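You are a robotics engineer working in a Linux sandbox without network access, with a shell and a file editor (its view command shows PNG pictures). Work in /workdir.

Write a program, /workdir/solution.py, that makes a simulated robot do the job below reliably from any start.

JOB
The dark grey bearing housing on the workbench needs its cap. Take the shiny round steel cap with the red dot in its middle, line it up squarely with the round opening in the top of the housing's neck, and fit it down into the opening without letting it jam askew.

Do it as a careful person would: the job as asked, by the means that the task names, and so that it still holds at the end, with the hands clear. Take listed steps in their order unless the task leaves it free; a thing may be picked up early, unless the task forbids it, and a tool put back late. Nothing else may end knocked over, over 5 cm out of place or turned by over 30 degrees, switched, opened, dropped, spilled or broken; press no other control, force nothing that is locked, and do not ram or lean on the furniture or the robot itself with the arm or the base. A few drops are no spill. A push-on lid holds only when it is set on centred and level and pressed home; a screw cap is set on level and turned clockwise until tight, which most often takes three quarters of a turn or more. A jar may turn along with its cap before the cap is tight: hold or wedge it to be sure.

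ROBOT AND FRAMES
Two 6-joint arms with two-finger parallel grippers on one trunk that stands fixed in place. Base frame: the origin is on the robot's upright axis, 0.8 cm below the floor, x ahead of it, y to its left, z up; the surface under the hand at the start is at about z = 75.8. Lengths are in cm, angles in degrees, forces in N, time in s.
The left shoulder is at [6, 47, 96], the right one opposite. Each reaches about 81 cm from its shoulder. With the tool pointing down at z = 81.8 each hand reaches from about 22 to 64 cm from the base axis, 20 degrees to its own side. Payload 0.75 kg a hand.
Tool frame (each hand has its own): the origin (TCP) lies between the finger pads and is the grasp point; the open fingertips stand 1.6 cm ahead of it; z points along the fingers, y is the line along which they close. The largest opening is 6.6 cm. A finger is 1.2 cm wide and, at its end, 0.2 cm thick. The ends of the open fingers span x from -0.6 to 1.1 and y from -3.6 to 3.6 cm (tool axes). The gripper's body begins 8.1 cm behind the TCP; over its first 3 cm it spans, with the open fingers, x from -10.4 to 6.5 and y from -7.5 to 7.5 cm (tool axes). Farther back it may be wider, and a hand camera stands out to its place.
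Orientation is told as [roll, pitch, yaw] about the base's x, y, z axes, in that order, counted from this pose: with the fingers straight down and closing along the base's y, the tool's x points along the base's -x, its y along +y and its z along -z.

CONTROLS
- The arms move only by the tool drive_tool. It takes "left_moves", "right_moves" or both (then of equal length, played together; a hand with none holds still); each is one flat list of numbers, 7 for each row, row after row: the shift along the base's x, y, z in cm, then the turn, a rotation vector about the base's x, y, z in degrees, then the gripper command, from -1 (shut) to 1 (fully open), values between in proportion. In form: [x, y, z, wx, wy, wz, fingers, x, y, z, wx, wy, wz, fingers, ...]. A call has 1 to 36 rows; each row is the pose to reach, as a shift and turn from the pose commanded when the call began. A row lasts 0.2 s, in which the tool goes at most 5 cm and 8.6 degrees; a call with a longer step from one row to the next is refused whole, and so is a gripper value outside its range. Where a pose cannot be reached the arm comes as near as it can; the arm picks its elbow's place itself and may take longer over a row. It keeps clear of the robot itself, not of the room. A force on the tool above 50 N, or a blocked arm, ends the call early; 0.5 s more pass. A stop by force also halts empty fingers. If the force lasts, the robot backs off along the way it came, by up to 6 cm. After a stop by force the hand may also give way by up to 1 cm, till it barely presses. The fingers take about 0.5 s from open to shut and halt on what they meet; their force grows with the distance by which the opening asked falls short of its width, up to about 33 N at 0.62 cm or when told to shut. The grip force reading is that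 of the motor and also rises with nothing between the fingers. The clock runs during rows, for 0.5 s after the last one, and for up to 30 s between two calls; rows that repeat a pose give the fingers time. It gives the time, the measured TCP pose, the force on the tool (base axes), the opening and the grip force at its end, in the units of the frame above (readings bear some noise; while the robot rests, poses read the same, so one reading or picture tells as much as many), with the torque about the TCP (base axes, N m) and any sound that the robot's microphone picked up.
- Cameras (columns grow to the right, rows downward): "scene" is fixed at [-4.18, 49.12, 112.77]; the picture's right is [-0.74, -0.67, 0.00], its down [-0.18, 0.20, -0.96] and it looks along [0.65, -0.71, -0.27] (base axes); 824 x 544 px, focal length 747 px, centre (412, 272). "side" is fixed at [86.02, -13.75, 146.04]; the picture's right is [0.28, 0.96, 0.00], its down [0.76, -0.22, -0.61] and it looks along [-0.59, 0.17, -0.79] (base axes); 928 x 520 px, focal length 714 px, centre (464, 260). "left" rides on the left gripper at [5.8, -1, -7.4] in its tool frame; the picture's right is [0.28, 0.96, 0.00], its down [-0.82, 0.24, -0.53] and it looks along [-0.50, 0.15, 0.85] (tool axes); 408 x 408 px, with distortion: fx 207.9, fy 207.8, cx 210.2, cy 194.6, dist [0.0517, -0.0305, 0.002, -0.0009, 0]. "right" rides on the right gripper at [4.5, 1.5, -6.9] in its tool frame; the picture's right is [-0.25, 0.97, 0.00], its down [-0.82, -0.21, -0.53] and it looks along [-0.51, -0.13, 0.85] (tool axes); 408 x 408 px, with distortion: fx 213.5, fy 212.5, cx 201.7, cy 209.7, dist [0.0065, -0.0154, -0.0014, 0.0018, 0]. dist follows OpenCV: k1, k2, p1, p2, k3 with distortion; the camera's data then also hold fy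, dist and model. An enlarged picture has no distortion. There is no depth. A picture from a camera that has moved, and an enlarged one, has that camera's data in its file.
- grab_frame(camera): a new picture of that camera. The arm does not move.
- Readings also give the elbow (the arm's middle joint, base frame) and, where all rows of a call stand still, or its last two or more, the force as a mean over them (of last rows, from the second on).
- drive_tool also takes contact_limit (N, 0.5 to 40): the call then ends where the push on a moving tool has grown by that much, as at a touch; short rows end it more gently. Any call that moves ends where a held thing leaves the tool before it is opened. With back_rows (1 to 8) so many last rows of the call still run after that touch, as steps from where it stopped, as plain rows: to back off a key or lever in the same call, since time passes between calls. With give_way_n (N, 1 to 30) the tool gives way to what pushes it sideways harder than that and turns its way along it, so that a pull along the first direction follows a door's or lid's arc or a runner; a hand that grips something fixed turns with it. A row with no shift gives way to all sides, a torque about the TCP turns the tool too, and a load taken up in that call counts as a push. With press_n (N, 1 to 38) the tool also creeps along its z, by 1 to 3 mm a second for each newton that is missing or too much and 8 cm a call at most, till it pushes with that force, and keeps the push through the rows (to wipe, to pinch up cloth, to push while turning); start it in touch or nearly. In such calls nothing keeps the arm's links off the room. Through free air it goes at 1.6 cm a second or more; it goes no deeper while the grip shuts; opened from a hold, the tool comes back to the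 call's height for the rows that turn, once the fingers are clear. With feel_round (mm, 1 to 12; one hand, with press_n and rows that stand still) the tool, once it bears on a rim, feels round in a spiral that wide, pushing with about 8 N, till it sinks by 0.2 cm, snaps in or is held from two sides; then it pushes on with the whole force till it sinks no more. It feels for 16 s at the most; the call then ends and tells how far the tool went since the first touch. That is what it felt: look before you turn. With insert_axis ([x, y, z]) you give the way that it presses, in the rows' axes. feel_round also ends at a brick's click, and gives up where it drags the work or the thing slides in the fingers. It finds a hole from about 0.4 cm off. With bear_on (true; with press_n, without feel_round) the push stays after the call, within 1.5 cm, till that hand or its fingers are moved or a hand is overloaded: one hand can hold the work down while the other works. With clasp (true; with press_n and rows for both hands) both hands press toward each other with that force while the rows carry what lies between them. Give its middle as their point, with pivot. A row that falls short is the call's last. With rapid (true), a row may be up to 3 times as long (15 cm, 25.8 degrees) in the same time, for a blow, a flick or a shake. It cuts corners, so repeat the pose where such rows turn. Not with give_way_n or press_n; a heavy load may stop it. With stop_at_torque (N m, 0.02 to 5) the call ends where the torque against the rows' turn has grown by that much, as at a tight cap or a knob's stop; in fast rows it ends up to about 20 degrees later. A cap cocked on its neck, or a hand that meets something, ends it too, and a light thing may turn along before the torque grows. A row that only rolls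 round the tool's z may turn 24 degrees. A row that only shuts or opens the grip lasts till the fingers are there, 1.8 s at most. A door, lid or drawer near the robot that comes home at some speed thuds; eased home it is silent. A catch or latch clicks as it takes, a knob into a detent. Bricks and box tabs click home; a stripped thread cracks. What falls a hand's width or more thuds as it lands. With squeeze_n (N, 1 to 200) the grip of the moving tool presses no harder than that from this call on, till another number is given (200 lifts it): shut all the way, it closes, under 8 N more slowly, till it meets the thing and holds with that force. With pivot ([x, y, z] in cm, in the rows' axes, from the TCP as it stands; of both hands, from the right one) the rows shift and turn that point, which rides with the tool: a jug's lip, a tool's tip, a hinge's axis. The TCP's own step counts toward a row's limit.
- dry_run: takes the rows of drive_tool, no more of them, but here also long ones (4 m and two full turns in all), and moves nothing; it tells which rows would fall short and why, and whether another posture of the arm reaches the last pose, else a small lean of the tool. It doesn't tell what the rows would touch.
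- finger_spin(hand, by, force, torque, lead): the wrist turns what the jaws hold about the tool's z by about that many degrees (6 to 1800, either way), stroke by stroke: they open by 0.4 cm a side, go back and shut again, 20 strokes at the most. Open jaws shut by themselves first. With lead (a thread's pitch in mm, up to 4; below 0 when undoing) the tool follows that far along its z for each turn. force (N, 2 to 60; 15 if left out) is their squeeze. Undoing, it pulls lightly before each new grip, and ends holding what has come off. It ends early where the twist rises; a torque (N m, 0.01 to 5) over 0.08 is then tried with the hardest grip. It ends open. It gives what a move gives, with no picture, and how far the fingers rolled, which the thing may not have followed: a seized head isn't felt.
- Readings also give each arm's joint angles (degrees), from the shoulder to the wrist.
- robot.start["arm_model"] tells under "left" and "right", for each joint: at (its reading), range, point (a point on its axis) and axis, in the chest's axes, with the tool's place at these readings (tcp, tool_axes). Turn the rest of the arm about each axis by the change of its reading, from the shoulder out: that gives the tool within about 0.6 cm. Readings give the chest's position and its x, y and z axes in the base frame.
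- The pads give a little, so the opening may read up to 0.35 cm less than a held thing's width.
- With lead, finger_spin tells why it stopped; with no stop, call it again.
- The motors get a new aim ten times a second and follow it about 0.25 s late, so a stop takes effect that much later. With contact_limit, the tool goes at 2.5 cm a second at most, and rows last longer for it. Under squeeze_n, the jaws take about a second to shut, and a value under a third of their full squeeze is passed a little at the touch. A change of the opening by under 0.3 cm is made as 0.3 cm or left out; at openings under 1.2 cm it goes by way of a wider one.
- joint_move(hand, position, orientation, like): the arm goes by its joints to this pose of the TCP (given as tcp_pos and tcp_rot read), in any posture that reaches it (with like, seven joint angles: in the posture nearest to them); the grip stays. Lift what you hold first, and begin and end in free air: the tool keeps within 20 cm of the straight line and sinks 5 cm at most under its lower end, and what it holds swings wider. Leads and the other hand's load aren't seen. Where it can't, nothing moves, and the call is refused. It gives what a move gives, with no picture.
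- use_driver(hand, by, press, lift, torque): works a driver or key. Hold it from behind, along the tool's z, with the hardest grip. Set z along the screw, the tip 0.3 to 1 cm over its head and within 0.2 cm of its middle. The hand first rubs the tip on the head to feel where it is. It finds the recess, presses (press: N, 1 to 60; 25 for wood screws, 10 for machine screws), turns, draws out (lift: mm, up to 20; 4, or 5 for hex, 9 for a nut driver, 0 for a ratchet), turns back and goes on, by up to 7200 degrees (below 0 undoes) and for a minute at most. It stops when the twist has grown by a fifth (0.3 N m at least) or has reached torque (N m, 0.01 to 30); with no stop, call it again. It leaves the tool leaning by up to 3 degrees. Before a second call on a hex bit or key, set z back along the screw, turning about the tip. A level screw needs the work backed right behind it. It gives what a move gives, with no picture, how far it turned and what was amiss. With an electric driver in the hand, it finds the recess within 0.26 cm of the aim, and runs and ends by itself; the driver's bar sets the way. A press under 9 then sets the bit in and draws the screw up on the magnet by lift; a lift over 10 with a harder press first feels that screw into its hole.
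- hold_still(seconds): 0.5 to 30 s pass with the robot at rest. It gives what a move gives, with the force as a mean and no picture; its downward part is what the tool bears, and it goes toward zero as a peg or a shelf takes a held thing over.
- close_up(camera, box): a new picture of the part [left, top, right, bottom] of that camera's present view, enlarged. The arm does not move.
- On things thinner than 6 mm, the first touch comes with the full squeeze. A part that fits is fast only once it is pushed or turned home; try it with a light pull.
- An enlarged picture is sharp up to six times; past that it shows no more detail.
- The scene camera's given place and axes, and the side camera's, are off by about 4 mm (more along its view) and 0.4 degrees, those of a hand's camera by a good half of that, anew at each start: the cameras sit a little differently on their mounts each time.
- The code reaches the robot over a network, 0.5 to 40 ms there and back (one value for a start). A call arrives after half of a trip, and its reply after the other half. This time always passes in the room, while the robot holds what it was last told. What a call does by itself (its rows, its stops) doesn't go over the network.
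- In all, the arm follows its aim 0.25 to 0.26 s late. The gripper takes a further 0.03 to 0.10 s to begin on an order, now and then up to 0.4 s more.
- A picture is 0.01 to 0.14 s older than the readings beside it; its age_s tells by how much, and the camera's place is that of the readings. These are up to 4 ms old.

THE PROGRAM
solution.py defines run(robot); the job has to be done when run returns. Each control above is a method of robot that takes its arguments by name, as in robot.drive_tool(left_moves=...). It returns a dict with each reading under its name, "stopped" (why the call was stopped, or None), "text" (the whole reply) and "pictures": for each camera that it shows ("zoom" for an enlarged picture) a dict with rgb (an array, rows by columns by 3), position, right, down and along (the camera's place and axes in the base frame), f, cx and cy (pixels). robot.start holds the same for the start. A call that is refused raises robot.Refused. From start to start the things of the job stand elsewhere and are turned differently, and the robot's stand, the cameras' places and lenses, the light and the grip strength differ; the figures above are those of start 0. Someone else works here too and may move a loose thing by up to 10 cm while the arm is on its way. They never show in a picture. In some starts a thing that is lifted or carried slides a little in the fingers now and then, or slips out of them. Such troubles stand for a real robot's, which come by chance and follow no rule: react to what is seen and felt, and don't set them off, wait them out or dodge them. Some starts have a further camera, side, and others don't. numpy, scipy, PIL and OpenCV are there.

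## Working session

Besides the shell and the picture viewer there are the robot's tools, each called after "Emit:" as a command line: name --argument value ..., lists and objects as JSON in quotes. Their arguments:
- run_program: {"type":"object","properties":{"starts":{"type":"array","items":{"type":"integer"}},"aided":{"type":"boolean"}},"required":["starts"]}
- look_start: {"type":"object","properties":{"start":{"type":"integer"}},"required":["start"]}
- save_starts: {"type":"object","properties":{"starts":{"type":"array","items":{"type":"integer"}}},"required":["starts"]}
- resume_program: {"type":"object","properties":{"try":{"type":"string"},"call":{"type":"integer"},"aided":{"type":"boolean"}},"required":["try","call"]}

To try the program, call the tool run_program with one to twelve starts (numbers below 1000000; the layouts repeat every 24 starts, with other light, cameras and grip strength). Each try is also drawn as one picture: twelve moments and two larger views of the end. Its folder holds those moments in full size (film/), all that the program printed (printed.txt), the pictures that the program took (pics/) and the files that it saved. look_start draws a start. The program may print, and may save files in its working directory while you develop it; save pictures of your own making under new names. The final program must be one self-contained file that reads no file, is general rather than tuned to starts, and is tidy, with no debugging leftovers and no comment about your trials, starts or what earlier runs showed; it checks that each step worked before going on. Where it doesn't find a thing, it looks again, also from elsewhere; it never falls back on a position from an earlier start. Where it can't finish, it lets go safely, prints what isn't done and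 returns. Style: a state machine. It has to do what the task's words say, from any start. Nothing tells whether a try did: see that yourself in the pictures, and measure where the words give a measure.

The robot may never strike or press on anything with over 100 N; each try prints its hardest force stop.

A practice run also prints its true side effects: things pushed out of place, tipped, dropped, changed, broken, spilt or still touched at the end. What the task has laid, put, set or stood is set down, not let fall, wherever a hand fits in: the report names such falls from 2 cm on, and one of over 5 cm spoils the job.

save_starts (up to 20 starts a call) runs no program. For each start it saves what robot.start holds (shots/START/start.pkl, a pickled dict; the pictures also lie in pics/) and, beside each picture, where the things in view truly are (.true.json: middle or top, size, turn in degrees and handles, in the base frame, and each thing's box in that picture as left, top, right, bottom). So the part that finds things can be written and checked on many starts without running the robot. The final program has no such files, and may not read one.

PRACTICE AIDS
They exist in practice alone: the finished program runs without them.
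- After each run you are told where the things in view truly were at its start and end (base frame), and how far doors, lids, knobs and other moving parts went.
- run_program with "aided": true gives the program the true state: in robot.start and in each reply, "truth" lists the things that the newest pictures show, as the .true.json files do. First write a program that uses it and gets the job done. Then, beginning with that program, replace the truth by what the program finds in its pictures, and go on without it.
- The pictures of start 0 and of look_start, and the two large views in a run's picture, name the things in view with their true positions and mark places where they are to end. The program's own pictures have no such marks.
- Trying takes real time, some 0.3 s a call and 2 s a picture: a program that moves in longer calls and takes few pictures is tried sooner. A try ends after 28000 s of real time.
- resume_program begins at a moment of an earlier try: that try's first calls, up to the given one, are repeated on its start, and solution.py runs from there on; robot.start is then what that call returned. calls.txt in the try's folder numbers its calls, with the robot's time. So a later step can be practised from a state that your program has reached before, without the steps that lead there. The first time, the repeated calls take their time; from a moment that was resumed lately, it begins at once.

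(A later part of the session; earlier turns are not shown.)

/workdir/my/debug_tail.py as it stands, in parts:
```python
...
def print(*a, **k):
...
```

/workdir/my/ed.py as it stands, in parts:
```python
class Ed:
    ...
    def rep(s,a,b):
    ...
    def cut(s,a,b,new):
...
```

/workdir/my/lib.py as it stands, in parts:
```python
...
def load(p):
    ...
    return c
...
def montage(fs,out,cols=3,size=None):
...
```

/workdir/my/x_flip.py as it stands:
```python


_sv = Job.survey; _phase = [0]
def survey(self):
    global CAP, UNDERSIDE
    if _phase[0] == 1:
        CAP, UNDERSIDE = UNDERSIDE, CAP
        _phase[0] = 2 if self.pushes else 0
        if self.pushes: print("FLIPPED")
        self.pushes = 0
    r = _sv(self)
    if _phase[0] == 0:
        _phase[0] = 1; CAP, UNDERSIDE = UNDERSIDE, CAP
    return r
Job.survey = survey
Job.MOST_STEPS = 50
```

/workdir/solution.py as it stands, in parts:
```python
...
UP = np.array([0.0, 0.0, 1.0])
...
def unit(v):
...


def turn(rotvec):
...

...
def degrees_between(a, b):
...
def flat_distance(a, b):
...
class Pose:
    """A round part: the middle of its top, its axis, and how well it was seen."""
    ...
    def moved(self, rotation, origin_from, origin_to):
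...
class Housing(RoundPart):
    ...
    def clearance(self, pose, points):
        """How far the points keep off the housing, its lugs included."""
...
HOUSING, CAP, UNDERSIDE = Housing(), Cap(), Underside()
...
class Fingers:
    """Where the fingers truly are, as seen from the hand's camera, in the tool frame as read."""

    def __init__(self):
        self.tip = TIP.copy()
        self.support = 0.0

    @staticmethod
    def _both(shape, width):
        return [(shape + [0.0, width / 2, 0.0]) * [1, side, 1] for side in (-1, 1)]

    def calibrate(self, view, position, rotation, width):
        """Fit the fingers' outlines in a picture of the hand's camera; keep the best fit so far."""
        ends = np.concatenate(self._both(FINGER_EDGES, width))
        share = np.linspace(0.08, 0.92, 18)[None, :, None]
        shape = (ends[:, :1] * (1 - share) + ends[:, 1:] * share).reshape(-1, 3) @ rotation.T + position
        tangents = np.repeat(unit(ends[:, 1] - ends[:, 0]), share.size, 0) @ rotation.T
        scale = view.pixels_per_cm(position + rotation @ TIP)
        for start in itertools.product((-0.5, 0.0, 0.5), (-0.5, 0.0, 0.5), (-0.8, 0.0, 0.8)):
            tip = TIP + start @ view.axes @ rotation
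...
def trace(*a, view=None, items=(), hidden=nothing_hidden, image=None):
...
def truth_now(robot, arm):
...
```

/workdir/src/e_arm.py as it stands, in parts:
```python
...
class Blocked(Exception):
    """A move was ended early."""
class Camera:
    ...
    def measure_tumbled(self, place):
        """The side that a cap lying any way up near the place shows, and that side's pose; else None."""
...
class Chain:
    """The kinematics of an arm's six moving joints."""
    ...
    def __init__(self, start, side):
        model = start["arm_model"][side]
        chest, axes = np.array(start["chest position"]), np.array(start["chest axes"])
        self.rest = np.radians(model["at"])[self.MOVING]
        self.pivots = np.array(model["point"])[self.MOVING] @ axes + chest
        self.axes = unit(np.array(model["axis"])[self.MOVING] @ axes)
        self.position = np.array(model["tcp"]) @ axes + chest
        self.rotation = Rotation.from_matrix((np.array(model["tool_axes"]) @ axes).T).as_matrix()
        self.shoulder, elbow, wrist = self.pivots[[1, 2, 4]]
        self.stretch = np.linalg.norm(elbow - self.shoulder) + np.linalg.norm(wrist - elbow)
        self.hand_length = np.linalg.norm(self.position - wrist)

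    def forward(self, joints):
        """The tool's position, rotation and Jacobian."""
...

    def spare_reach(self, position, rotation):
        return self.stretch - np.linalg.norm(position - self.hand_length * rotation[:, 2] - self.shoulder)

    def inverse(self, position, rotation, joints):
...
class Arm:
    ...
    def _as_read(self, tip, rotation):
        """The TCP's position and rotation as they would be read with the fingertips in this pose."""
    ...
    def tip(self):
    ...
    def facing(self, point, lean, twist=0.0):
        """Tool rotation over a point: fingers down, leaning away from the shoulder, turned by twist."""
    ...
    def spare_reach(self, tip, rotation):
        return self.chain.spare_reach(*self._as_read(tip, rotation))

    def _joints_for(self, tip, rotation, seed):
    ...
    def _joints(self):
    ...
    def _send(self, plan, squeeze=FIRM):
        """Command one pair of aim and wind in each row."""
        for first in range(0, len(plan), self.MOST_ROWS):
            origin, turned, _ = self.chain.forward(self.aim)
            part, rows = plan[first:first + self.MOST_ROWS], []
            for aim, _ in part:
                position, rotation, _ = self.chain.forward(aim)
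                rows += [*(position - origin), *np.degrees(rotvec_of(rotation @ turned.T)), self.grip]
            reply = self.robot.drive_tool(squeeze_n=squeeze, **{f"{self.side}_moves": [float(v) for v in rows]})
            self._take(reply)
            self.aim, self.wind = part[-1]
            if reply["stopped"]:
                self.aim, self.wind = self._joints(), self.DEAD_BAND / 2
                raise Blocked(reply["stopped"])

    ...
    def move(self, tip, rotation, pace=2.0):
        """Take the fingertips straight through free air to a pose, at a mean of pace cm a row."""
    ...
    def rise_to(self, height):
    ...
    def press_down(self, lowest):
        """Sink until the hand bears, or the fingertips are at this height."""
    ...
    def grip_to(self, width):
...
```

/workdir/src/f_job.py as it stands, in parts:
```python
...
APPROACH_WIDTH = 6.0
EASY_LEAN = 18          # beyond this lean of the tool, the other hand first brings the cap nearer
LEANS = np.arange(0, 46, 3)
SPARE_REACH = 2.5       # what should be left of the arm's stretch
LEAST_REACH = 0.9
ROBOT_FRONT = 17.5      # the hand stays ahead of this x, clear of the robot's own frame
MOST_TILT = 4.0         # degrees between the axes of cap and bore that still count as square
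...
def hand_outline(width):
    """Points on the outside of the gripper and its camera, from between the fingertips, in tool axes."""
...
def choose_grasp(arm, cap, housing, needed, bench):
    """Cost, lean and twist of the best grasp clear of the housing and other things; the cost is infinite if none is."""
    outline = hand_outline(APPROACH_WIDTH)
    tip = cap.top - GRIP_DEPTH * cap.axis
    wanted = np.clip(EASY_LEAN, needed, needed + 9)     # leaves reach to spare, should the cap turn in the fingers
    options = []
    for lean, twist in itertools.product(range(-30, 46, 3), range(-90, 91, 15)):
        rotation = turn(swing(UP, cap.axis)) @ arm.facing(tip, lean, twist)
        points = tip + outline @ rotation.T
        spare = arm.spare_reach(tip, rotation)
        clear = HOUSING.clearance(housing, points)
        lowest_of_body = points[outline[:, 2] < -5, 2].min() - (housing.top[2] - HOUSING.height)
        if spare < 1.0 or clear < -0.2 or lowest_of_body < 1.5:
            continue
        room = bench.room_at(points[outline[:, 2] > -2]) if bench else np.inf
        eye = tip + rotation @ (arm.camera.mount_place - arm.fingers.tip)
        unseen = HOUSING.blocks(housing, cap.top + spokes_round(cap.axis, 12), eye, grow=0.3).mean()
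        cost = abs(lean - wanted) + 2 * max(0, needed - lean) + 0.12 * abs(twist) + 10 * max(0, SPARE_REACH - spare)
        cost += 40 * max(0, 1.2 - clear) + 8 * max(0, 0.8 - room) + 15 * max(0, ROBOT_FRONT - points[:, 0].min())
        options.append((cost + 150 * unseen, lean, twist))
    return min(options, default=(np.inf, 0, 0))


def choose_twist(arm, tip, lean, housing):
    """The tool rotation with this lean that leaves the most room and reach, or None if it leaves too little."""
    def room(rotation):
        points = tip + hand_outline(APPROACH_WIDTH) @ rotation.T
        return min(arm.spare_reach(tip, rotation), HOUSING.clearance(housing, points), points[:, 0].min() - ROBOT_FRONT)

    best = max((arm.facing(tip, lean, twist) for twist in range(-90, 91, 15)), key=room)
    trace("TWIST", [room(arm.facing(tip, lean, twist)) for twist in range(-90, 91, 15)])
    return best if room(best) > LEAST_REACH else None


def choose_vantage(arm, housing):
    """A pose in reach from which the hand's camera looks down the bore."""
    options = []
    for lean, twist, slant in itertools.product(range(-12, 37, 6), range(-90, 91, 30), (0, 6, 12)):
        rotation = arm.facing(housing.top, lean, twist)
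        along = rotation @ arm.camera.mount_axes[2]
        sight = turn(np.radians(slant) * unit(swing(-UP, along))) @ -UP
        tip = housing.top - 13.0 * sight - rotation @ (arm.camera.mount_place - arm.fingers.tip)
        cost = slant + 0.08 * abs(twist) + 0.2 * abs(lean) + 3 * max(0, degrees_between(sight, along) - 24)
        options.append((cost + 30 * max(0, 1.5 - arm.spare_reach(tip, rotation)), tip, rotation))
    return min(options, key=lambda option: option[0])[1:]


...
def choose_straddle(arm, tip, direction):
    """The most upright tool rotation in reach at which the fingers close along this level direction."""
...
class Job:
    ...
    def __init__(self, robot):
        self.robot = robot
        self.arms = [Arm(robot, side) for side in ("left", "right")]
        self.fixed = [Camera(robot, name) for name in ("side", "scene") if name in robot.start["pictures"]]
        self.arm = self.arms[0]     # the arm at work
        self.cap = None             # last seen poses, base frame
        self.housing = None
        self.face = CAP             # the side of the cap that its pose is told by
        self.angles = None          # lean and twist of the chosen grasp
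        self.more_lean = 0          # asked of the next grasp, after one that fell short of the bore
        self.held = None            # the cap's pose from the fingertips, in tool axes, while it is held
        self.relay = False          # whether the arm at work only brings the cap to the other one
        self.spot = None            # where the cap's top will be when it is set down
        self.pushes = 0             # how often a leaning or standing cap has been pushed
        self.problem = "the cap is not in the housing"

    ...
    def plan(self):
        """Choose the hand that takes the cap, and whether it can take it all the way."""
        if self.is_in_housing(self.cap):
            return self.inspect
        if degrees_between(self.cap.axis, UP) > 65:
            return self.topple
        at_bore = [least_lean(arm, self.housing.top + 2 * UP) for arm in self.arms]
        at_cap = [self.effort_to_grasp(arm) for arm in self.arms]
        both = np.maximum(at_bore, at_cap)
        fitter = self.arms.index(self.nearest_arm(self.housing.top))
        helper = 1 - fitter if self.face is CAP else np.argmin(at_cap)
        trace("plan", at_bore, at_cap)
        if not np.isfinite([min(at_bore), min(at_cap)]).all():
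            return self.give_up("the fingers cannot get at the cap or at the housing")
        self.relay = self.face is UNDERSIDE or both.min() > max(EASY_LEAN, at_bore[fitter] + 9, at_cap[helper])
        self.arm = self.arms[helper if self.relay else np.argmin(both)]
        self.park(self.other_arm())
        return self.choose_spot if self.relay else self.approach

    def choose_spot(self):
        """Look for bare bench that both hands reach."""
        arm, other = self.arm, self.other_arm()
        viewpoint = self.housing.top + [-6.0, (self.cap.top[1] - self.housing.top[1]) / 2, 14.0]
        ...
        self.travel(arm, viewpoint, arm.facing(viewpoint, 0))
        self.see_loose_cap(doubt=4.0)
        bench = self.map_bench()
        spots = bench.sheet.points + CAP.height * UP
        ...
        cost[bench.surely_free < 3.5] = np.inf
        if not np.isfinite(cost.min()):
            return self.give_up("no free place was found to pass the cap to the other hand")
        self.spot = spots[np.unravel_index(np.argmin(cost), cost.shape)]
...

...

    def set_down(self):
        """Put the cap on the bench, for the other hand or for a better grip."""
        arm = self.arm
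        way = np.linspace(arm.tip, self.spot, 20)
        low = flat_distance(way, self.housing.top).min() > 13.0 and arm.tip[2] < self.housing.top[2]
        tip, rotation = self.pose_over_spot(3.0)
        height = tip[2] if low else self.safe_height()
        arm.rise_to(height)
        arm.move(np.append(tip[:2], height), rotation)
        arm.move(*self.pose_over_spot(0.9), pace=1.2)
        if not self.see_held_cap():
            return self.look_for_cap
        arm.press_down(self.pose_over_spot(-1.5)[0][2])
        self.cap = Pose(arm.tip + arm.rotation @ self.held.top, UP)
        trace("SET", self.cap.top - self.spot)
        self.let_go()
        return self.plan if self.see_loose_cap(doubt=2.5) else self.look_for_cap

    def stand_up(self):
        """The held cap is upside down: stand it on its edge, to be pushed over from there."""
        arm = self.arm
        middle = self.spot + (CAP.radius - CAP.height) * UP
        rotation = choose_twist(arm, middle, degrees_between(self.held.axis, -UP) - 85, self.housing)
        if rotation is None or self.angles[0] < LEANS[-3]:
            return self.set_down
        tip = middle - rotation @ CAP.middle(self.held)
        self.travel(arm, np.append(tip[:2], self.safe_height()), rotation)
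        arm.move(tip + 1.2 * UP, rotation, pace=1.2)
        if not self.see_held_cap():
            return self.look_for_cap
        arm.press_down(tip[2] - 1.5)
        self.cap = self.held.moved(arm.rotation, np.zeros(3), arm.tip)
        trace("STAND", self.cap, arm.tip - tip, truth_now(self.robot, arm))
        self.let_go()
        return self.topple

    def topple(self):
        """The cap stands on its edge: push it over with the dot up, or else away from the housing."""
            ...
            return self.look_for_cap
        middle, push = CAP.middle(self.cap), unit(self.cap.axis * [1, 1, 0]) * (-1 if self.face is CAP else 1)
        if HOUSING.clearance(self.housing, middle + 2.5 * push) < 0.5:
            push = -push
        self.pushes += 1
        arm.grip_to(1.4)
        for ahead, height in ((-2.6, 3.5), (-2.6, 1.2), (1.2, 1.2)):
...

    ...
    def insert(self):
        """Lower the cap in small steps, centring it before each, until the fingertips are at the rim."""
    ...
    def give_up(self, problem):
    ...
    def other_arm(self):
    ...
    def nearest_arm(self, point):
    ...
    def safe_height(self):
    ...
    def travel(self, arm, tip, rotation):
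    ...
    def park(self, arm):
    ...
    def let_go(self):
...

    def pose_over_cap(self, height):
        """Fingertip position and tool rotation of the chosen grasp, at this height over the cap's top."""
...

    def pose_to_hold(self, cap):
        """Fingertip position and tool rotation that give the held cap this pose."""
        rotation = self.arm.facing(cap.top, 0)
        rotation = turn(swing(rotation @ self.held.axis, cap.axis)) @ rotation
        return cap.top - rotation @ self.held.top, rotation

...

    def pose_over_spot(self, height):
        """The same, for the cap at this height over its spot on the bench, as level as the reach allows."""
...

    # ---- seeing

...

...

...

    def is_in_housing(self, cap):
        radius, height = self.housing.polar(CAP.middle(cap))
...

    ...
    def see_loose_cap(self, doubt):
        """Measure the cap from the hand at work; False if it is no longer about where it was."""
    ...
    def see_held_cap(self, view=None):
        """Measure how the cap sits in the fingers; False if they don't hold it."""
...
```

Emit:
run_program --starts '[32,38,42,125]' --aided true

```text
start 32: the program ran to its end; ended at 33 s after 24 calls; force stops 0; side effects: none; picture: runs/051_start32/film.png
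truly, at the start (base frame, cm): steel cap middle [45.1, -12.2, 75.0], turned 94.0 degrees; bearing housing bore top [42.9, 8.1, 75.9], turned 88.0 degrees; bearing housing middle [42.9, 8.1, 78.0], turned 88.0 degrees; combination pliers middle [55.6, 3.0, 75.1], turned 84.0 degrees; combination pliers handle middle [57.4, 2.9, 75.1], turned to 0.0 degrees (shut 0.0, open 32.0); bent washer's raised half middle [62.9, 23.5, 74.6], turned to 0.0 degrees (shut 0.0, open 30.0); bent washer middle [63.0, 24.9, 74.6], turned 88.0 degrees; tied copper hank middle [70.5, 15.9, 75.5], turned 163.0 degrees; tied copper hank middle [67.7, -6.0, 75.8], turned 103.0 degrees
truly, at the end (base frame, cm): steel cap middle [45.1, -12.2, 75.0], turned 94.0 degrees; bearing housing bore top [42.9, 8.1, 75.9], turned 88.0 degrees; bearing housing middle [42.9, 8.1, 78.0], turned 88.0 degrees; long screwdriver middle [51.2, -39.2, 75.4], turned 96.0 degrees; steel hammer middle [52.7, 35.9, 75.7], turned 50.0 degrees; bent washer middle [63.0, 24.9, 74.6], turned 88.0 degrees; bent washer's raised half middle [62.9, 23.5, 74.6], turned to 0.0 degrees (shut 0.0, open 30.0)
truly, parts that move: combination pliers handle turns from 0 (shut) to 32 (open) degrees: 0 at the start, 0 to 0 on the way, 0 at the end; bent washer's raised half turns from 0 (shut) to 30 (open) degrees: 0 at the start, 0 to 0 on the way, 0 at the end
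survey plan choose approa interrupted: row 2 steps farther than a row can; nothing moved
  return _methods._mean(a, axis=axis, dtype=dtype,
  ret = ret.dtype.type(ret / rcount)
NOT DONE: no free place was found to pass the cap to the other hand.

start 38: the program ran to its end; ended at 33 s after 24 calls; force stops 0; side effects: none; picture: runs/051_start38/film.png
truly, at the start (base frame, cm): steel cap middle [46.1, -18.0, 76.0], turned 83.0 degrees; bearing housing bore top [46.8, 1.9, 76.9], turned 87.0 degrees; bearing housing middle [46.8, 1.9, 79.0], turned 87.0 degrees; bent washer's raised half middle [58.5, 14.8, 75.6], turned to 0.0 degrees (shut 0.0, open 30.0); bent washer middle [59.6, 15.6, 75.6], turned 37.0 degrees; combination pliers middle [58.4, -4.9, 76.1], turned 93.0 degrees; combination pliers handle middle [60.1, -4.7, 76.1], turned to 0.0 degrees (shut 0.0, open 32.0); steel hammer middle [51.2, 27.5, 76.9], turned 57.0 degrees; tied copper hank middle [69.8, -13.2, 76.8], turned 99.0 degrees; long screwdriver middle [51.7, -46.5, 76.4], turned 65.0 degrees; tied copper hank middle [72.1, 11.5, 76.6], turned 103.0 degrees
truly, at the end (base frame, cm): steel cap middle [46.1, -18.0, 76.0], turned 83.0 degrees; steel hammer middle [51.2, 27.5, 76.9], turned 57.0 degrees; long screwdriver middle [51.7, -46.5, 76.4], turned 65.0 degrees; bearing housing middle [46.8, 1.9, 79.0], turned 87.0 degrees; bent washer's raised half middle [58.5, 14.8, 75.6], turned to 0.0 degrees (shut 0.0, open 30.0); bent washer middle [59.6, 15.6, 75.6], turned 37.0 degrees
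truly, parts that move: bent washer's raised half turns from 0 (shut) to 30 (open) degrees: 0 at the start, 0 to 0 on the way, 0 at the end; combination pliers handle turns from 0 (shut) to 32 (open) degrees: 0 at the start, 0 to 0 on the way, 0 at the end
survey plan choose approa interrupted: row 2 steps farther than a row can; nothing moved
  return _methods._mean(a, axis=axis, dtype=dtype,
  ret = ret.dtype.type(ret / rcount)
NOT DONE: no free place was found to pass the cap to the other hand.

start 42: the program ran to its end; ended at 155 s after 176 calls; force stops 0; side effects: none; picture: runs/051_start42/film.png
truly, at the start (base frame, cm): steel cap middle [44.4, -1.6, 75.5], turned 95.0 degrees; bearing housing bore top [44.2, 17.0, 76.4], turned 88.0 degrees; bearing housing middle [44.2, 17.0, 78.5], turned 88.0 degrees; combination pliers middle [54.9, 8.9, 75.6], turned 83.0 degrees; combination pliers handle middle [56.7, 8.8, 75.6], turned to 0.0 degrees (shut 0.0, open 32.0)
truly, at the end (base frame, cm): steel cap middle [26.2, 5.5, 76.8], turned 69.0 degrees; bearing housing middle [44.2, 17.0, 78.5], turned 88.0 degrees; long screwdriver middle [49.4, -28.5, 75.8], turned 110.0 degrees; steel hammer middle [50.5, 40.1, 76.4], turned 92.0 degrees; combination pliers middle [54.9, 8.9, 75.6], turned 83.0 degrees; combination pliers handle middle [56.7, 8.8, 75.6], turned to 0.0 degrees (shut 0.0, open 32.0); bent washer middle [62.6, 37.7, 75.1], turned 139.0 degrees; bent washer's raised half middle [63.6, 36.8, 75.1], turned to 0.0 degrees (shut 0.0, open 30.0)
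truly, parts that move: combination pliers handle turns from 0 (shut) to 32 (open) degrees: 0 at the start, 0 to 0 on the way, 0 at the end; bent washer's raised half turns from 0 (shut) to 30 (open) degrees: 0 at the start, 0 to 0 on the way, 0 at the end
survey plan choose approa Lcap survey plan choose approa grasp stand_ topple Lcap survey plan choose approa Lcap survey plan choose approa Lcap survey plan choose approa Lcap survey plan choose approa Lcap survey plan choose approa Lcap survey plan choose approa Lcap survey plan choose approa Lcap survey plan NOT DONE: the cap is not in the housing.

start 125: the program ran to its end; ended at 114 s after 103 calls; force stops 0; side effects: none; picture: runs/051_start125/film.png
truly, at the start (base frame, cm): steel cap middle [38.1, -8.9, 76.1], turned 96.0 degrees; bearing housing bore top [33.9, 11.4, 77.1], turned 88.0 degrees; combination pliers middle [45.2, 2.1, 76.3], turned 88.0 degrees; bearing housing middle [33.9, 11.4, 79.1], turned 88.0 degrees; combination pliers handle middle [47.0, 2.1, 76.3], turned to 0.0 degrees (shut 0.0, open 32.0); tied copper hank middle [58.8, -2.3, 76.9], turned 104.0 degrees; copper scrap tray middle [63.9, -8.6, 78.4], turned 94.0 degrees; long screwdriver middle [44.7, -33.6, 76.5], turned 109.0 degrees; bent washer's raised half middle [51.3, 28.8, 75.8], turned to 0.0 degrees (shut 0.0, open 30.0); bent washer middle [52.3, 29.8, 75.8], turned 48.0 degrees; steel hammer middle [36.9, 34.5, 77.0], turned 70.0 degrees; tied copper hank middle [68.1, -16.0, 76.9], turned 169.0 degrees; tied copper hank middle [61.2, 17.5, 76.6], turned 148.0 degrees; scrap scale tare button middle [57.0, -42.5, 77.5], slid to -0.0 (shut 0.0, open 0.2)
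truly, at the end (base frame, cm): steel cap middle [29.8, -3.8, 77.6], turned 57.0 degrees; bearing housing bore top [33.9, 11.4, 77.1], turned 88.0 degrees; steel hammer middle [36.9, 34.5, 77.0], turned 70.0 degrees; bearing housing middle [33.9, 11.4, 79.1], turned 88.0 degrees; long screwdriver middle [44.7, -33.6, 76.5], turned 109.0 degrees; bent washer's raised half middle [51.3, 28.8, 75.8], turned to 0.0 degrees (shut 0.0, open 30.0); bent washer middle [52.3, 29.8, 75.8], turned 48.0 degrees; scrap scale tare button middle [57.0, -42.5, 77.5], slid to -0.0 (shut 0.0, open 0.2); combination pliers middle [45.2, 2.1, 76.3], turned 88.0 degrees; combination pliers handle middle [47.0, 2.1, 76.3], turned to 0.0 degrees (shut 0.0, open 32.0); tied copper hank middle [61.2, 17.5, 76.6], turned 148.0 degrees
truly, parts that move: combination pliers handle turns from 0 (shut) to 32 (open) degrees: 0 at the start, 0 to 0 on the way, 0 at the end; bent washer's raised half turns from 0 (shut) to 30 (open) degrees: 0 at the start, 0 to 0 on the way, 0 at the end; scrap scale tare button slides from 0 (shut) to 2 (open) mm: -0 at the start, -0 to -0 on the way, -0 at the end
survey plan choose approa grasp stand_ interrupted: stopped in row 5 (right hand): the held thing left the tool; the commanded pose is now the measur
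recove Lcap survey plan choose approa grasp stand_ topple Lcap survey inspec Done: the cap lies level at the bottom of the bore.
```

```bash
cd /workdir; for s in 42 125; do grep -vE "nudge|sink" runs/051_start$s/log.txt | grep -B9 -A3 "STATE topple" | cut -c1-150; done; grep -E " grasp " runs/051_start{32,38,42,125}/log.txt | cut -c1-70 | head -6; python3 -c "
import pickle; s=pickle.load(open('shots/127/start.pkl','rb')); print(s['arm_model']['left']['range'],s['arm_model']['right']['range'])"
```

```text
45.0 DEPTH 0.61 (0.10 -0.29) 
45.0 STATE stand_up 
45.0 TWIST (-7.68 -7.28 -5.80 -3.34 -0.07 0.21 -0.23 0.07 1.10 1.62 0.47 -0.50 0.52) 
47.5 move left [38.32  4.03 86.18] [-0.15 -0.11 -0.18] [0.08 0.6  0.15] -2.23 
54.2 move left [26.35  4.72 86.18] [-0.32 -0.19  0.24] [-1.44  0.76 -0.14] -1.72 
56.5 move left [26.35  4.72 78.38] [ 0.14 -0.05  0.12] [-0.84 -0.21 -0.34] -1.55 
56.5 held P([26.78  4.57 78.41] [ 0.937 -0.338  0.091] s0.81) P([-0.27 -0.01 -0.12] [-0.716  0.001 -0.698] s0.81) 3.8 #20
66.3 STAND P([26.53  5.   77.32] [ 0.94  -0.334  0.066] s0.81) [-0.08  0.38  0.23] | z76.8 t89 H[44.2, 17.0] fz13.1 lag0.9 
70.7 move left [26.12  5.17 86.18] [-0.23  0.28 -0.9 ] [1.17 0.84 0.11] -1.93 
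70.7 STATE topple 
71.8 move left [25.89  5.46 86.18] [ 0.1  -0.09  0.11] [ 0.02  0.01 -0.4 ] -1.82 
75.8 move left [26.53  5.   86.18] [ 0.1  -0.59  0.46] [-0.62 -0.55 -0.12] -1.70 
75.8 measure left underside P([25.56  5.79 77.05] [-0.94   0.304 -0.154] s0.42) #21
55.6 DEPTH 0.54 (0.01 -0.21) 
55.6 STATE stand_up 
55.6 TWIST (2.78 2.62 1.67 -0.37 -2.29 -4.21 -4.22 -4.21 -4.22 -4.22 -2.27 -2.86 -3.52) 
58.0 move right [37.95 -7.63 86.83] [ 0.14  0.27 -0.  ] [0.07 0.06 0.24] -1.66 
65.6 move right [30.59 -3.13 86.83] [-0.09 -0.16 -0.29] [-2.27  0.01 -0.87] -1.71 
67.9 move right [30.59 -3.13 78.72] [ 0.09 -0.    0.2 ] [ 0.22 -0.05 -0.05] -1.50 
67.9 held P([30.83 -3.2  78.78] [ 0.866 -0.475  0.154] s0.80) P([-0.17 -0.01  0.03] [-0.656  0.003 -0.755] s0.80) 3.8 #23
81.4 STAND P([30.3  -3.75 77.04] [ 0.865 -0.484  0.13 ] s0.80) [-0.38 -0.55 -0.34] | z77.6 t81 H[33.9, 11.4] fz13.5 lag1.0 
86.2 move right [30.09 -3.9  86.83] [ 0.    0.06 -0.71] [-0.91  0.56  0.22] -1.71 
86.2 STATE topple 
87.3 move right [30.09 -3.83 86.83] [-0.03 -0.02 -0.01] [-0.13  0.08 -0.07] -1.72 
91.0 move right [30.3  -3.75 86.83] [-0.06  0.08  0.1 ] [-0.19  0.21  1.11] -1.54 
91.0 measure right underside P([29.37 -4.33 74.27] [-0.829  0.51  -0.23 ] s0.30) #24
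runs/051_start32/log.txt:13.6 grasp right (45 0) [0.54 0.01 1.75] 0.87
runs/051_start38/log.txt:13.0 grasp right (45 0) [ 0.08 -0.16  1.75] 0
runs/051_start42/log.txt:13.7 grasp right (39 0) [ 0.11 -0.07  2.16] 0
runs/051_start42/log.txt:31.8 grasp left (45 30) [0.52 0.17 1.52] 0.85
runs/051_start42/log.txt:39.8 STATE grasp 
runs/051_start125/log.txt:14.2 grasp right (45 -30) [-0.06  0.08  1.82
[[-175.0, 175.0], [-104.0, 70.0], [0.0, 0.0], [2.0, 178.0], [-175.0, 175.0], [-105.0, 126.0], [-175.0, 175.0]] [[-175.0, 175.0], [-104.0, 70.0], [0.0, 0.0], [2.0, 178.0], [-175.0, 175.0], [-105.0, 126.0], [-175.0, 175.0]]
```

```bash
cd /workdir; python3 - <<'E'
import sys; sys.path.insert(0,'my')
from lib import *
montage(['runs/051_start42/d021.jpg','runs/051_start125/d024.jpg','runs/051_start42/d020.jpg'],'my/a.jpg',3,(440,440))
E
```

```text
(no output)
```

View /workdir/my/a.jpg

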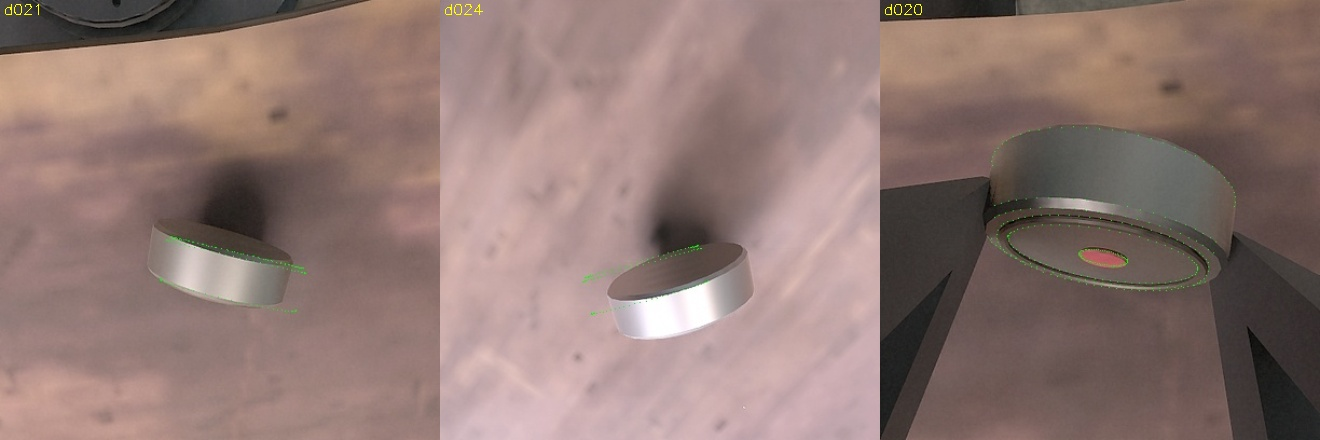

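```bash
cd /workdir/my && python3 - <<'E'
from ed import Ed
a=Ed('e_arm.py')
a.rep('''        self.stretch = np.linalg.norm(elbow - self.shoulder) + np.linalg.norm(wrist - elbow)
''','''        self.upper_arm, self.forearm = np.linalg.norm(elbow - self.shoulder), np.linalg.norm(wrist - elbow)
        self.stretch = self.upper_arm + self.forearm
''')
a.rep('''    def spare_reach(self, position, rotation):
        return self.stretch - np.linalg.norm(position - self.hand_length * rotation[:, 2] - self.shoulder)
''','''    def _to_wrist(self, position, rotation):
        return position - self.hand_length * rotation[:, 2] - self.shoulder

    def spare_reach(self, position, rotation):
        return self.stretch - np.linalg.norm(self._to_wrist(position, rotation))

    def wrist_bend(self, position, rotation):
        """Degrees by which the tool points down or sideways from the forearm."""
        line = self._to_wrist(position, rotation)
        length, sideways = np.linalg.norm(line), unit(np.cross(UP, line))
        cosine = (self.forearm ** 2 + length ** 2 - self.upper_arm ** 2) / (2 * self.forearm * length)
        forearm = turn(np.arccos(np.clip(cosine, -1, 1)) * sideways) @ line / length
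        along, aside, down = np.array([forearm, sideways, np.cross(sideways, forearm)]) @ rotation[:, 2]
        return np.degrees(np.arctan2(np.hypot(aside, max(down, 0.0)), along))
''')
a.rep('''        return self.chain.spare_reach(*self._as_read(tip, rotation))
''','''        """What is left of the arm's stretch. A nearly straight wrist can't be steered, so it counts as little."""
        pose = self._as_read(tip, rotation)
        return min(self.chain.spare_reach(*pose), (self.chain.wrist_bend(*pose) - 12.0) / 5.0)
''')
a.rep('''            if reply["stopped"]:
                self.aim, self.wind = self._joints(), self.DEAD_BAND / 2
                raise Blocked(reply["stopped"])''','''            if reply["stopped"] or np.degrees(np.abs(self.aim - self.joints_read)).max() > 40:
                self.aim, self.wind = self._joints(), self.DEAD_BAND / 2
                raise Blocked(reply["stopped"] or "the arm took another posture")''')
e=Ed('f_job.py')
e.cut('''def choose_twist(''','''def choose_vantage''','''def room_for(arm, housing, tip, rotation):
    """The least of what the pose leaves in reach, to the housing and to the robot's frame, up to ENOUGH_ROOM."""
    points = tip + hand_outline(APPROACH_WIDTH) @ rotation.T
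    clear = min(HOUSING.clearance(housing, points), points[:, 0].min() - ROBOT_FRONT)
    return min(arm.spare_reach(tip, rotation), clear + 0.5, ENOUGH_ROOM)


''')
e.rep('''LEAST_REACH = 0.9
''','''ENOUGH_ROOM = 1.5
LEAST_REACH = 0.9
''')
e.rep('''LEANS = np.arange(0, 46, 3)
''','''HARD_LEAN = 27          # beyond this one, the cap is first brought nearer by either hand
LEANS = np.arange(0, 46, 3)
TWISTS = range(-90, 91, 15)
''')
e.rep('''itertools.product(range(-30, 46, 3), range(-90, 91, 15))''','''itertools.product(range(-30, 46, 3), TWISTS)''')
e.rep('''        helper = 1 - fitter if self.face is CAP else np.argmin(at_cap)
''','')
e.cut('''        self.relay = self.face is UNDERSIDE or both''','''        self.park(self.other_arm())''','''        bearable = max(EASY_LEAN, at_bore[fitter] + 9, min(at_cap[1 - fitter], HARD_LEAN))
        self.relay = self.face is UNDERSIDE or both.min() > bearable
        self.arm = self.arms[np.argmin(at_cap if self.relay else both)]
''')
e.rep('''# whether the arm at work only brings the cap to the other one''','''# whether the arm at work only takes the cap to a better place''')
e.cut('''    def set_down(self):''','''        middle, push = CAP.middle''','''    def set_down(self):
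        """Put the cap on the bench, as level as the reach allows, for the other hand or for a better grip."""
        arm = self.arm
        poses = [self.pose_to_hold(Pose(self.spot, -arm.facing(self.spot, lean)[:, 2]), twist)
                 for lean in LEANS for twist in self.twists()]
        put = self.put_down(*max(poses, key=lambda pose: room_for(arm, self.housing, *pose)))
        self.cap = Pose(self.cap.top, UP)
        return self.plan if put and self.see_loose_cap(doubt=2.5) else self.look_for_cap

    def stand_up(self):
        """The held cap is upside down: stand it on its edge, to be pushed over from there."""
        arm = self.arm
        middle, lean = self.spot + (CAP.radius - CAP.height) * UP, degrees_between(self.held.axis, -UP)
        rotation = max((arm.facing(middle, lean - 87, twist) for twist in self.twists()),
                       key=lambda rotation: room_for(arm, self.housing, middle, rotation))
        if lean < LEANS[-1] - 4 or room_for(arm, self.housing, middle, rotation) < LEAST_REACH:
            return self.set_down
        return self.topple if self.put_down(middle - rotation @ CAP.middle(self.held), rotation) else self.look_for_cap

    def topple(self):
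        """The cap stands on its edge: push it over so that its dot comes up, or else away from the housing."""
        if self.pushes == self.MOST_PUSHES:
            return self.give_up("the cap could not be laid flat")
        self.pushes += 1
        self.arm = arm = self.nearest_arm(self.cap.top)
        self.park(self.other_arm())
        beyond = self.cap.top + 3.0 * unit(self.cap.top - arm.chain.shoulder)
        rotation = choose_straddle(arm, beyond, np.cross(UP, self.cap.axis))
        arm.grip = 1.0
        self.travel(arm, np.append((self.cap.top + 5.0 * rotation[:, 0])[:2], self.safe_height()), rotation)
        found = arm.camera.measure_tumbled(CAP.middle(self.cap))
        if found is None:
            return self.look_for_cap
        self.face, self.cap = found
        if not self.is_on_edge(self.cap):
            return self.plan
''')
e.rep('''        self.pushes += 1
        arm.grip_to(1.4)''','''        arm.grip_to(1.4)''')
e.rep('''        if degrees_between(self.cap.axis, UP) > 65:''','''        if self.is_on_edge(self.cap):''')
e.rep('''    def is_in_housing(self, cap):''','''    @staticmethod
    def is_on_edge(cap):
        return degrees_between(cap.axis, UP) > 65.0

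    def is_in_housing(self, cap):''')
e.cut('''    def pose_over_spot(self, height):''','''    # ---- seeing''','')
e.rep('''    def pose_to_hold(self, cap):''','''    def pose_to_hold(self, cap, twist=0):''')
e.rep('''        rotation = self.arm.facing(cap.top, 0)
''','''        rotation = self.arm.facing(cap.top, 0, twist)
''')
e.rep('''    def pose_over_cap(self, height):''','''    def put_down(self, tip, rotation):
        """Lower the held cap through this pose until it bears, and let go; False if it was lost on the way."""
        arm = self.arm
        low = flat_distance(np.linspace(arm.tip, tip, 20), self.housing.top).min() > 13.0
        low &= arm.tip[2] < self.housing.top[2] and degrees_between(arm.rotation[:, 0], rotation[:, 0]) < 25.0
        height = tip[2] + 3.0 if low else self.safe_height()
        arm.rise_to(height)
        arm.move(np.append(tip[:2], height), rotation)
        arm.move(tip + 0.9 * UP, rotation, pace=1.2)
        if not self.see_held_cap():
            return False
        arm.press_down(tip[2] - 1.5)
        self.cap = self.held.moved(arm.rotation, np.zeros(3), arm.tip)
        trace("SET", self.cap, arm.tip - tip, np.degrees(arm.joints_read), truth_now(self.robot, arm))
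        self.let_go()
        return True

    def twists(self):
        """The hand's twists, beginning with the one that it took the cap with."""
        return sorted(TWISTS, key=lambda twist: abs(twist - self.angles[1]))

    def pose_over_cap(self, height):''')
e.rep('''"no free place was found to pass the cap to the other hand"''','''"no free place was found to put the cap down"''')
e.rep('''        self.see_loose_cap(doubt=4.0)
        bench''','''        if not self.see_loose_cap(doubt=4.0):
            return self.look_for_cap
        bench''') if 0 else None
E
python3 - <<'E'
s=open('/workdir/my/x_flip.py').read()
s=s.replace("Job.MOST_STEPS = 50","Job.MOST_STEPS = 44")
open('/workdir/my/x_flip.py','w').write(s)
E
cd ..; grep -n "pose_over_spot" src/*.py; python3 my/build.py x_flip.py; python3 - <<'E'
import sys,pickle,os; sys.path.insert(0,'/workdir'); os.chdir('/tmp')
import solution as S, numpy as np
s=pickle.load(open('/workdir/shots/127/start.pkl','rb')); c=S.Chain(s,'left')
for q in ([50,15,77,0,89,51],[40,50,70,0,20,0],[40,50,70,60,30,0],[40,70,20,0,-10,0]):
    p,r,_=c.forward(np.radians(q)); print(q,c.wrist_bend(p,r))
E
```

```text
1488 lines
[50, 15, 77, 0, 89, 51] 88.96220050116608
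[40, 50, 70, 0, 20, 0] 19.9281946194344
[40, 50, 70, 60, 30, 0] 29.94234859632121
[40, 70, 20, 0, -10, 0] 0.003092858298992363
```

Emit:
run_program --starts '[32,38,42,125]' --aided true

```text
start 32: the program ran to its end; ended at 318 s after 538 calls; force stops 0; side effects: none; picture: runs/052_start32/film.png
truly, at the start (base frame, cm): steel cap middle [45.1, -12.2, 75.0], turned 94.0 degrees; bearing housing bore top [42.9, 8.1, 75.9], turned 88.0 degrees; bearing housing middle [42.9, 8.1, 78.0], turned 88.0 degrees; combination pliers middle [55.6, 3.0, 75.1], turned 84.0 degrees; combination pliers handle middle [57.4, 2.9, 75.1], turned to 0.0 degrees (shut 0.0, open 32.0); bent washer's raised half middle [62.9, 23.5, 74.6], turned to 0.0 degrees (shut 0.0, open 30.0); bent washer middle [63.0, 24.9, 74.6], turned 88.0 degrees; tied copper hank middle [70.5, 15.9, 75.5], turned 163.0 degrees; tied copper hank middle [67.7, -6.0, 75.8], turned 103.0 degrees
truly, at the end (base frame, cm): steel cap middle [34.4, -3.9, 75.0], turned 68.0 degrees; bearing housing bore top [42.9, 8.1, 75.9], turned 88.0 degrees; bearing housing middle [42.9, 8.1, 78.0], turned 88.0 degrees; long screwdriver middle [51.2, -39.2, 75.4], turned 96.0 degrees; steel hammer middle [52.7, 35.9, 75.7], turned 50.0 degrees; bent washer middle [63.0, 24.9, 74.6], turned 88.0 degrees; bent washer's raised half middle [62.9, 23.5, 74.6], turned to 0.0 degrees (shut 0.0, open 30.0)
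truly, parts that move: combination pliers handle turns from 0 (shut) to 32 (open) degrees: 0 at the start, 0 to 0 on the way, 0 at the end; bent washer's raised half turns from 0 (shut) to 30 (open) degrees: 0 at the start, 0 to 0 on the way, 0 at the end; scrap scale tare button slides from 0 (shut) to 2 (open) mm: -0 at the start, -0 to -0 on the way, -0 at the end
survey plan choose approa grasp stand_ topple Lcap survey FLIPPED
inspec survey inspec survey inspec survey inspec survey inspec survey inspec survey inspec survey inspec survey inspec survey inspec survey inspec survey inspec survey inspec survey inspec survey inspec survey inspec survey inspec survey inspec NOT DONE: the cap is not in the housing.

start 38: the program ran to its end; ended at 292 s after 263 calls; force stops 0; side effects: none; picture: runs/052_start38/film.png
truly, at the start (base frame, cm): steel cap middle [46.1, -18.0, 76.0], turned 83.0 degrees; bearing housing bore top [46.8, 1.9, 76.9], turned 87.0 degrees; bearing housing middle [46.8, 1.9, 79.0], turned 87.0 degrees; bent washer's raised half middle [58.5, 14.8, 75.6], turned to 0.0 degrees (shut 0.0, open 30.0); bent washer middle [59.6, 15.6, 75.6], turned 37.0 degrees; combination pliers middle [58.4, -4.9, 76.1], turned 93.0 degrees; combination pliers handle middle [60.1, -4.7, 76.1], turned to 0.0 degrees (shut 0.0, open 32.0); steel hammer middle [51.2, 27.5, 76.9], turned 57.0 degrees; tied copper hank middle [69.8, -13.2, 76.8], turned 99.0 degrees; long screwdriver middle [51.7, -46.5, 76.4], turned 65.0 degrees; tied copper hank middle [72.1, 11.5, 76.6], turned 103.0 degrees
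truly, at the end (base frame, cm): steel cap middle [28.7, -1.7, 76.0], turned 71.0 degrees; steel hammer middle [51.2, 27.5, 76.9], turned 57.0 degrees; long screwdriver middle [51.7, -46.5, 76.4], turned 65.0 degrees; bearing housing middle [46.8, 1.9, 79.0], turned 87.0 degrees; bent washer's raised half middle [58.5, 14.8, 75.6], turned to 0.0 degrees (shut 0.0, open 30.0); bent washer middle [59.6, 15.6, 75.6], turned 37.0 degrees
truly, parts that move: bent washer's raised half turns from 0 (shut) to 30 (open) degrees: 0 at the start, 0 to 0 on the way, 0 at the end; combination pliers handle turns from 0 (shut) to 32 (open) degrees: 0 at the start, 0 to 0 on the way, 0 at the end
survey plan choose approa Lcap survey plan choose approa grasp stand_ set_do plan choose approa grasp stand_ set_do plan choose approa grasp stand_ set_do plan choose approa grasp stand_ set_do plan choose approa grasp stand_ set_do plan choose approa grasp stand_ set_do plan choose NOT DONE: the cap is not in the housing.

start 42: the program ran to its end; ended at 330 s after 255 calls; force stops 0; side effects: none; picture: runs/052_start42/film.png
truly, at the start (base frame, cm): steel cap middle [44.4, -1.6, 75.5], turned 95.0 degrees; bearing housing bore top [44.2, 17.0, 76.4], turned 88.0 degrees; bearing housing middle [44.2, 17.0, 78.5], turned 88.0 degrees; combination pliers middle [54.9, 8.9, 75.6], turned 83.0 degrees; combination pliers handle middle [56.7, 8.8, 75.6], turned to 0.0 degrees (shut 0.0, open 32.0)
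truly, at the end (base frame, cm): steel cap middle [44.1, 17.0, 77.1], turned 122.0 degrees; bearing housing bore top [44.2, 17.0, 76.4], turned 88.0 degrees; bearing housing middle [44.2, 17.0, 78.5], turned 88.0 degrees; long screwdriver middle [49.4, -28.5, 75.8], turned 110.0 degrees; steel hammer middle [50.5, 40.1, 76.4], turned 92.0 degrees; combination pliers middle [54.9, 8.9, 75.6], turned 83.0 degrees; combination pliers handle middle [56.7, 8.8, 75.6], turned to 0.0 degrees (shut 0.0, open 32.0); bent washer middle [62.6, 37.7, 75.1], turned 139.0 degrees; bent washer's raised half middle [63.6, 36.8, 75.1], turned to 0.0 degrees (shut 0.0, open 30.0)
truly, parts that move: combination pliers handle turns from 0 (shut) to 32 (open) degrees: 0 at the start, 0 to 0 on the way, 0 at the end; bent washer's raised half turns from 0 (shut) to 30 (open) degrees: 0 at the start, 0 to 0 on the way, 0 at the end
survey plan choose approa Lcap survey plan choose approa grasp stand_ set_do plan choose approa grasp stand_ topple Lcap survey FLIPPED
plan approa Lcap survey inspec search plan topple Lcap survey plan choose approa grasp set_do plan approa grasp carry line_u insert releas inspec Done: the cap lies level at the bottom of the bore.

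start 125: the program ran to its end; ended at 408 s after 313 calls; force stops 0; side effects: none; picture: runs/052_start125/film.png
truly, at the start (base frame, cm): steel cap middle [38.1, -8.9, 76.1], turned 96.0 degrees; bearing housing bore top [33.9, 11.4, 77.1], turned 88.0 degrees; combination pliers middle [45.2, 2.1, 76.3], turned 88.0 degrees; bearing housing middle [33.9, 11.4, 79.1], turned 88.0 degrees; combination pliers handle middle [47.0, 2.1, 76.3], turned to 0.0 degrees (shut 0.0, open 32.0); tied copper hank middle [58.8, -2.3, 76.9], turned 104.0 degrees; copper scrap tray middle [63.9, -8.6, 78.4], turned 94.0 degrees; long screwdriver middle [44.7, -33.6, 76.5], turned 109.0 degrees; bent washer's raised half middle [51.3, 28.8, 75.8], turned to 0.0 degrees (shut 0.0, open 30.0); bent washer middle [52.3, 29.8, 75.8], turned 48.0 degrees; steel hammer middle [36.9, 34.5, 77.0], turned 70.0 degrees; tied copper hank middle [68.1, -16.0, 76.9], turned 169.0 degrees; tied copper hank middle [61.2, 17.5, 76.6], turned 148.0 degrees; scrap scale tare button middle [57.0, -42.5, 77.5], slid to -0.0 (shut 0.0, open 0.2)
truly, at the end (base frame, cm): 
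truly, parts that move: combination pliers handle turns from 0 (shut) to 32 (open) degrees: 0 at the start, 0 to 0 on the way, 0 at the end; bent washer's raised half turns from 0 (shut) to 30 (open) degrees: 0 at the start, 0 to 0 on the way, 0 at the end; scrap scale tare button slides from 0 (shut) to 2 (open) mm: -0 at the start, -0 to -0 on the way, -0 at the end
survey plan choose approa grasp stand_ topple Lcap survey FLIPPED
inspec search plan choose approa grasp stand_ set_do plan choose approa grasp stand_ set_do plan choose approa grasp stand_ set_do plan choose approa grasp stand_ set_do plan choose approa grasp stand_ set_do plan choose approa NOT DONE: the cap is not in the housing.
```

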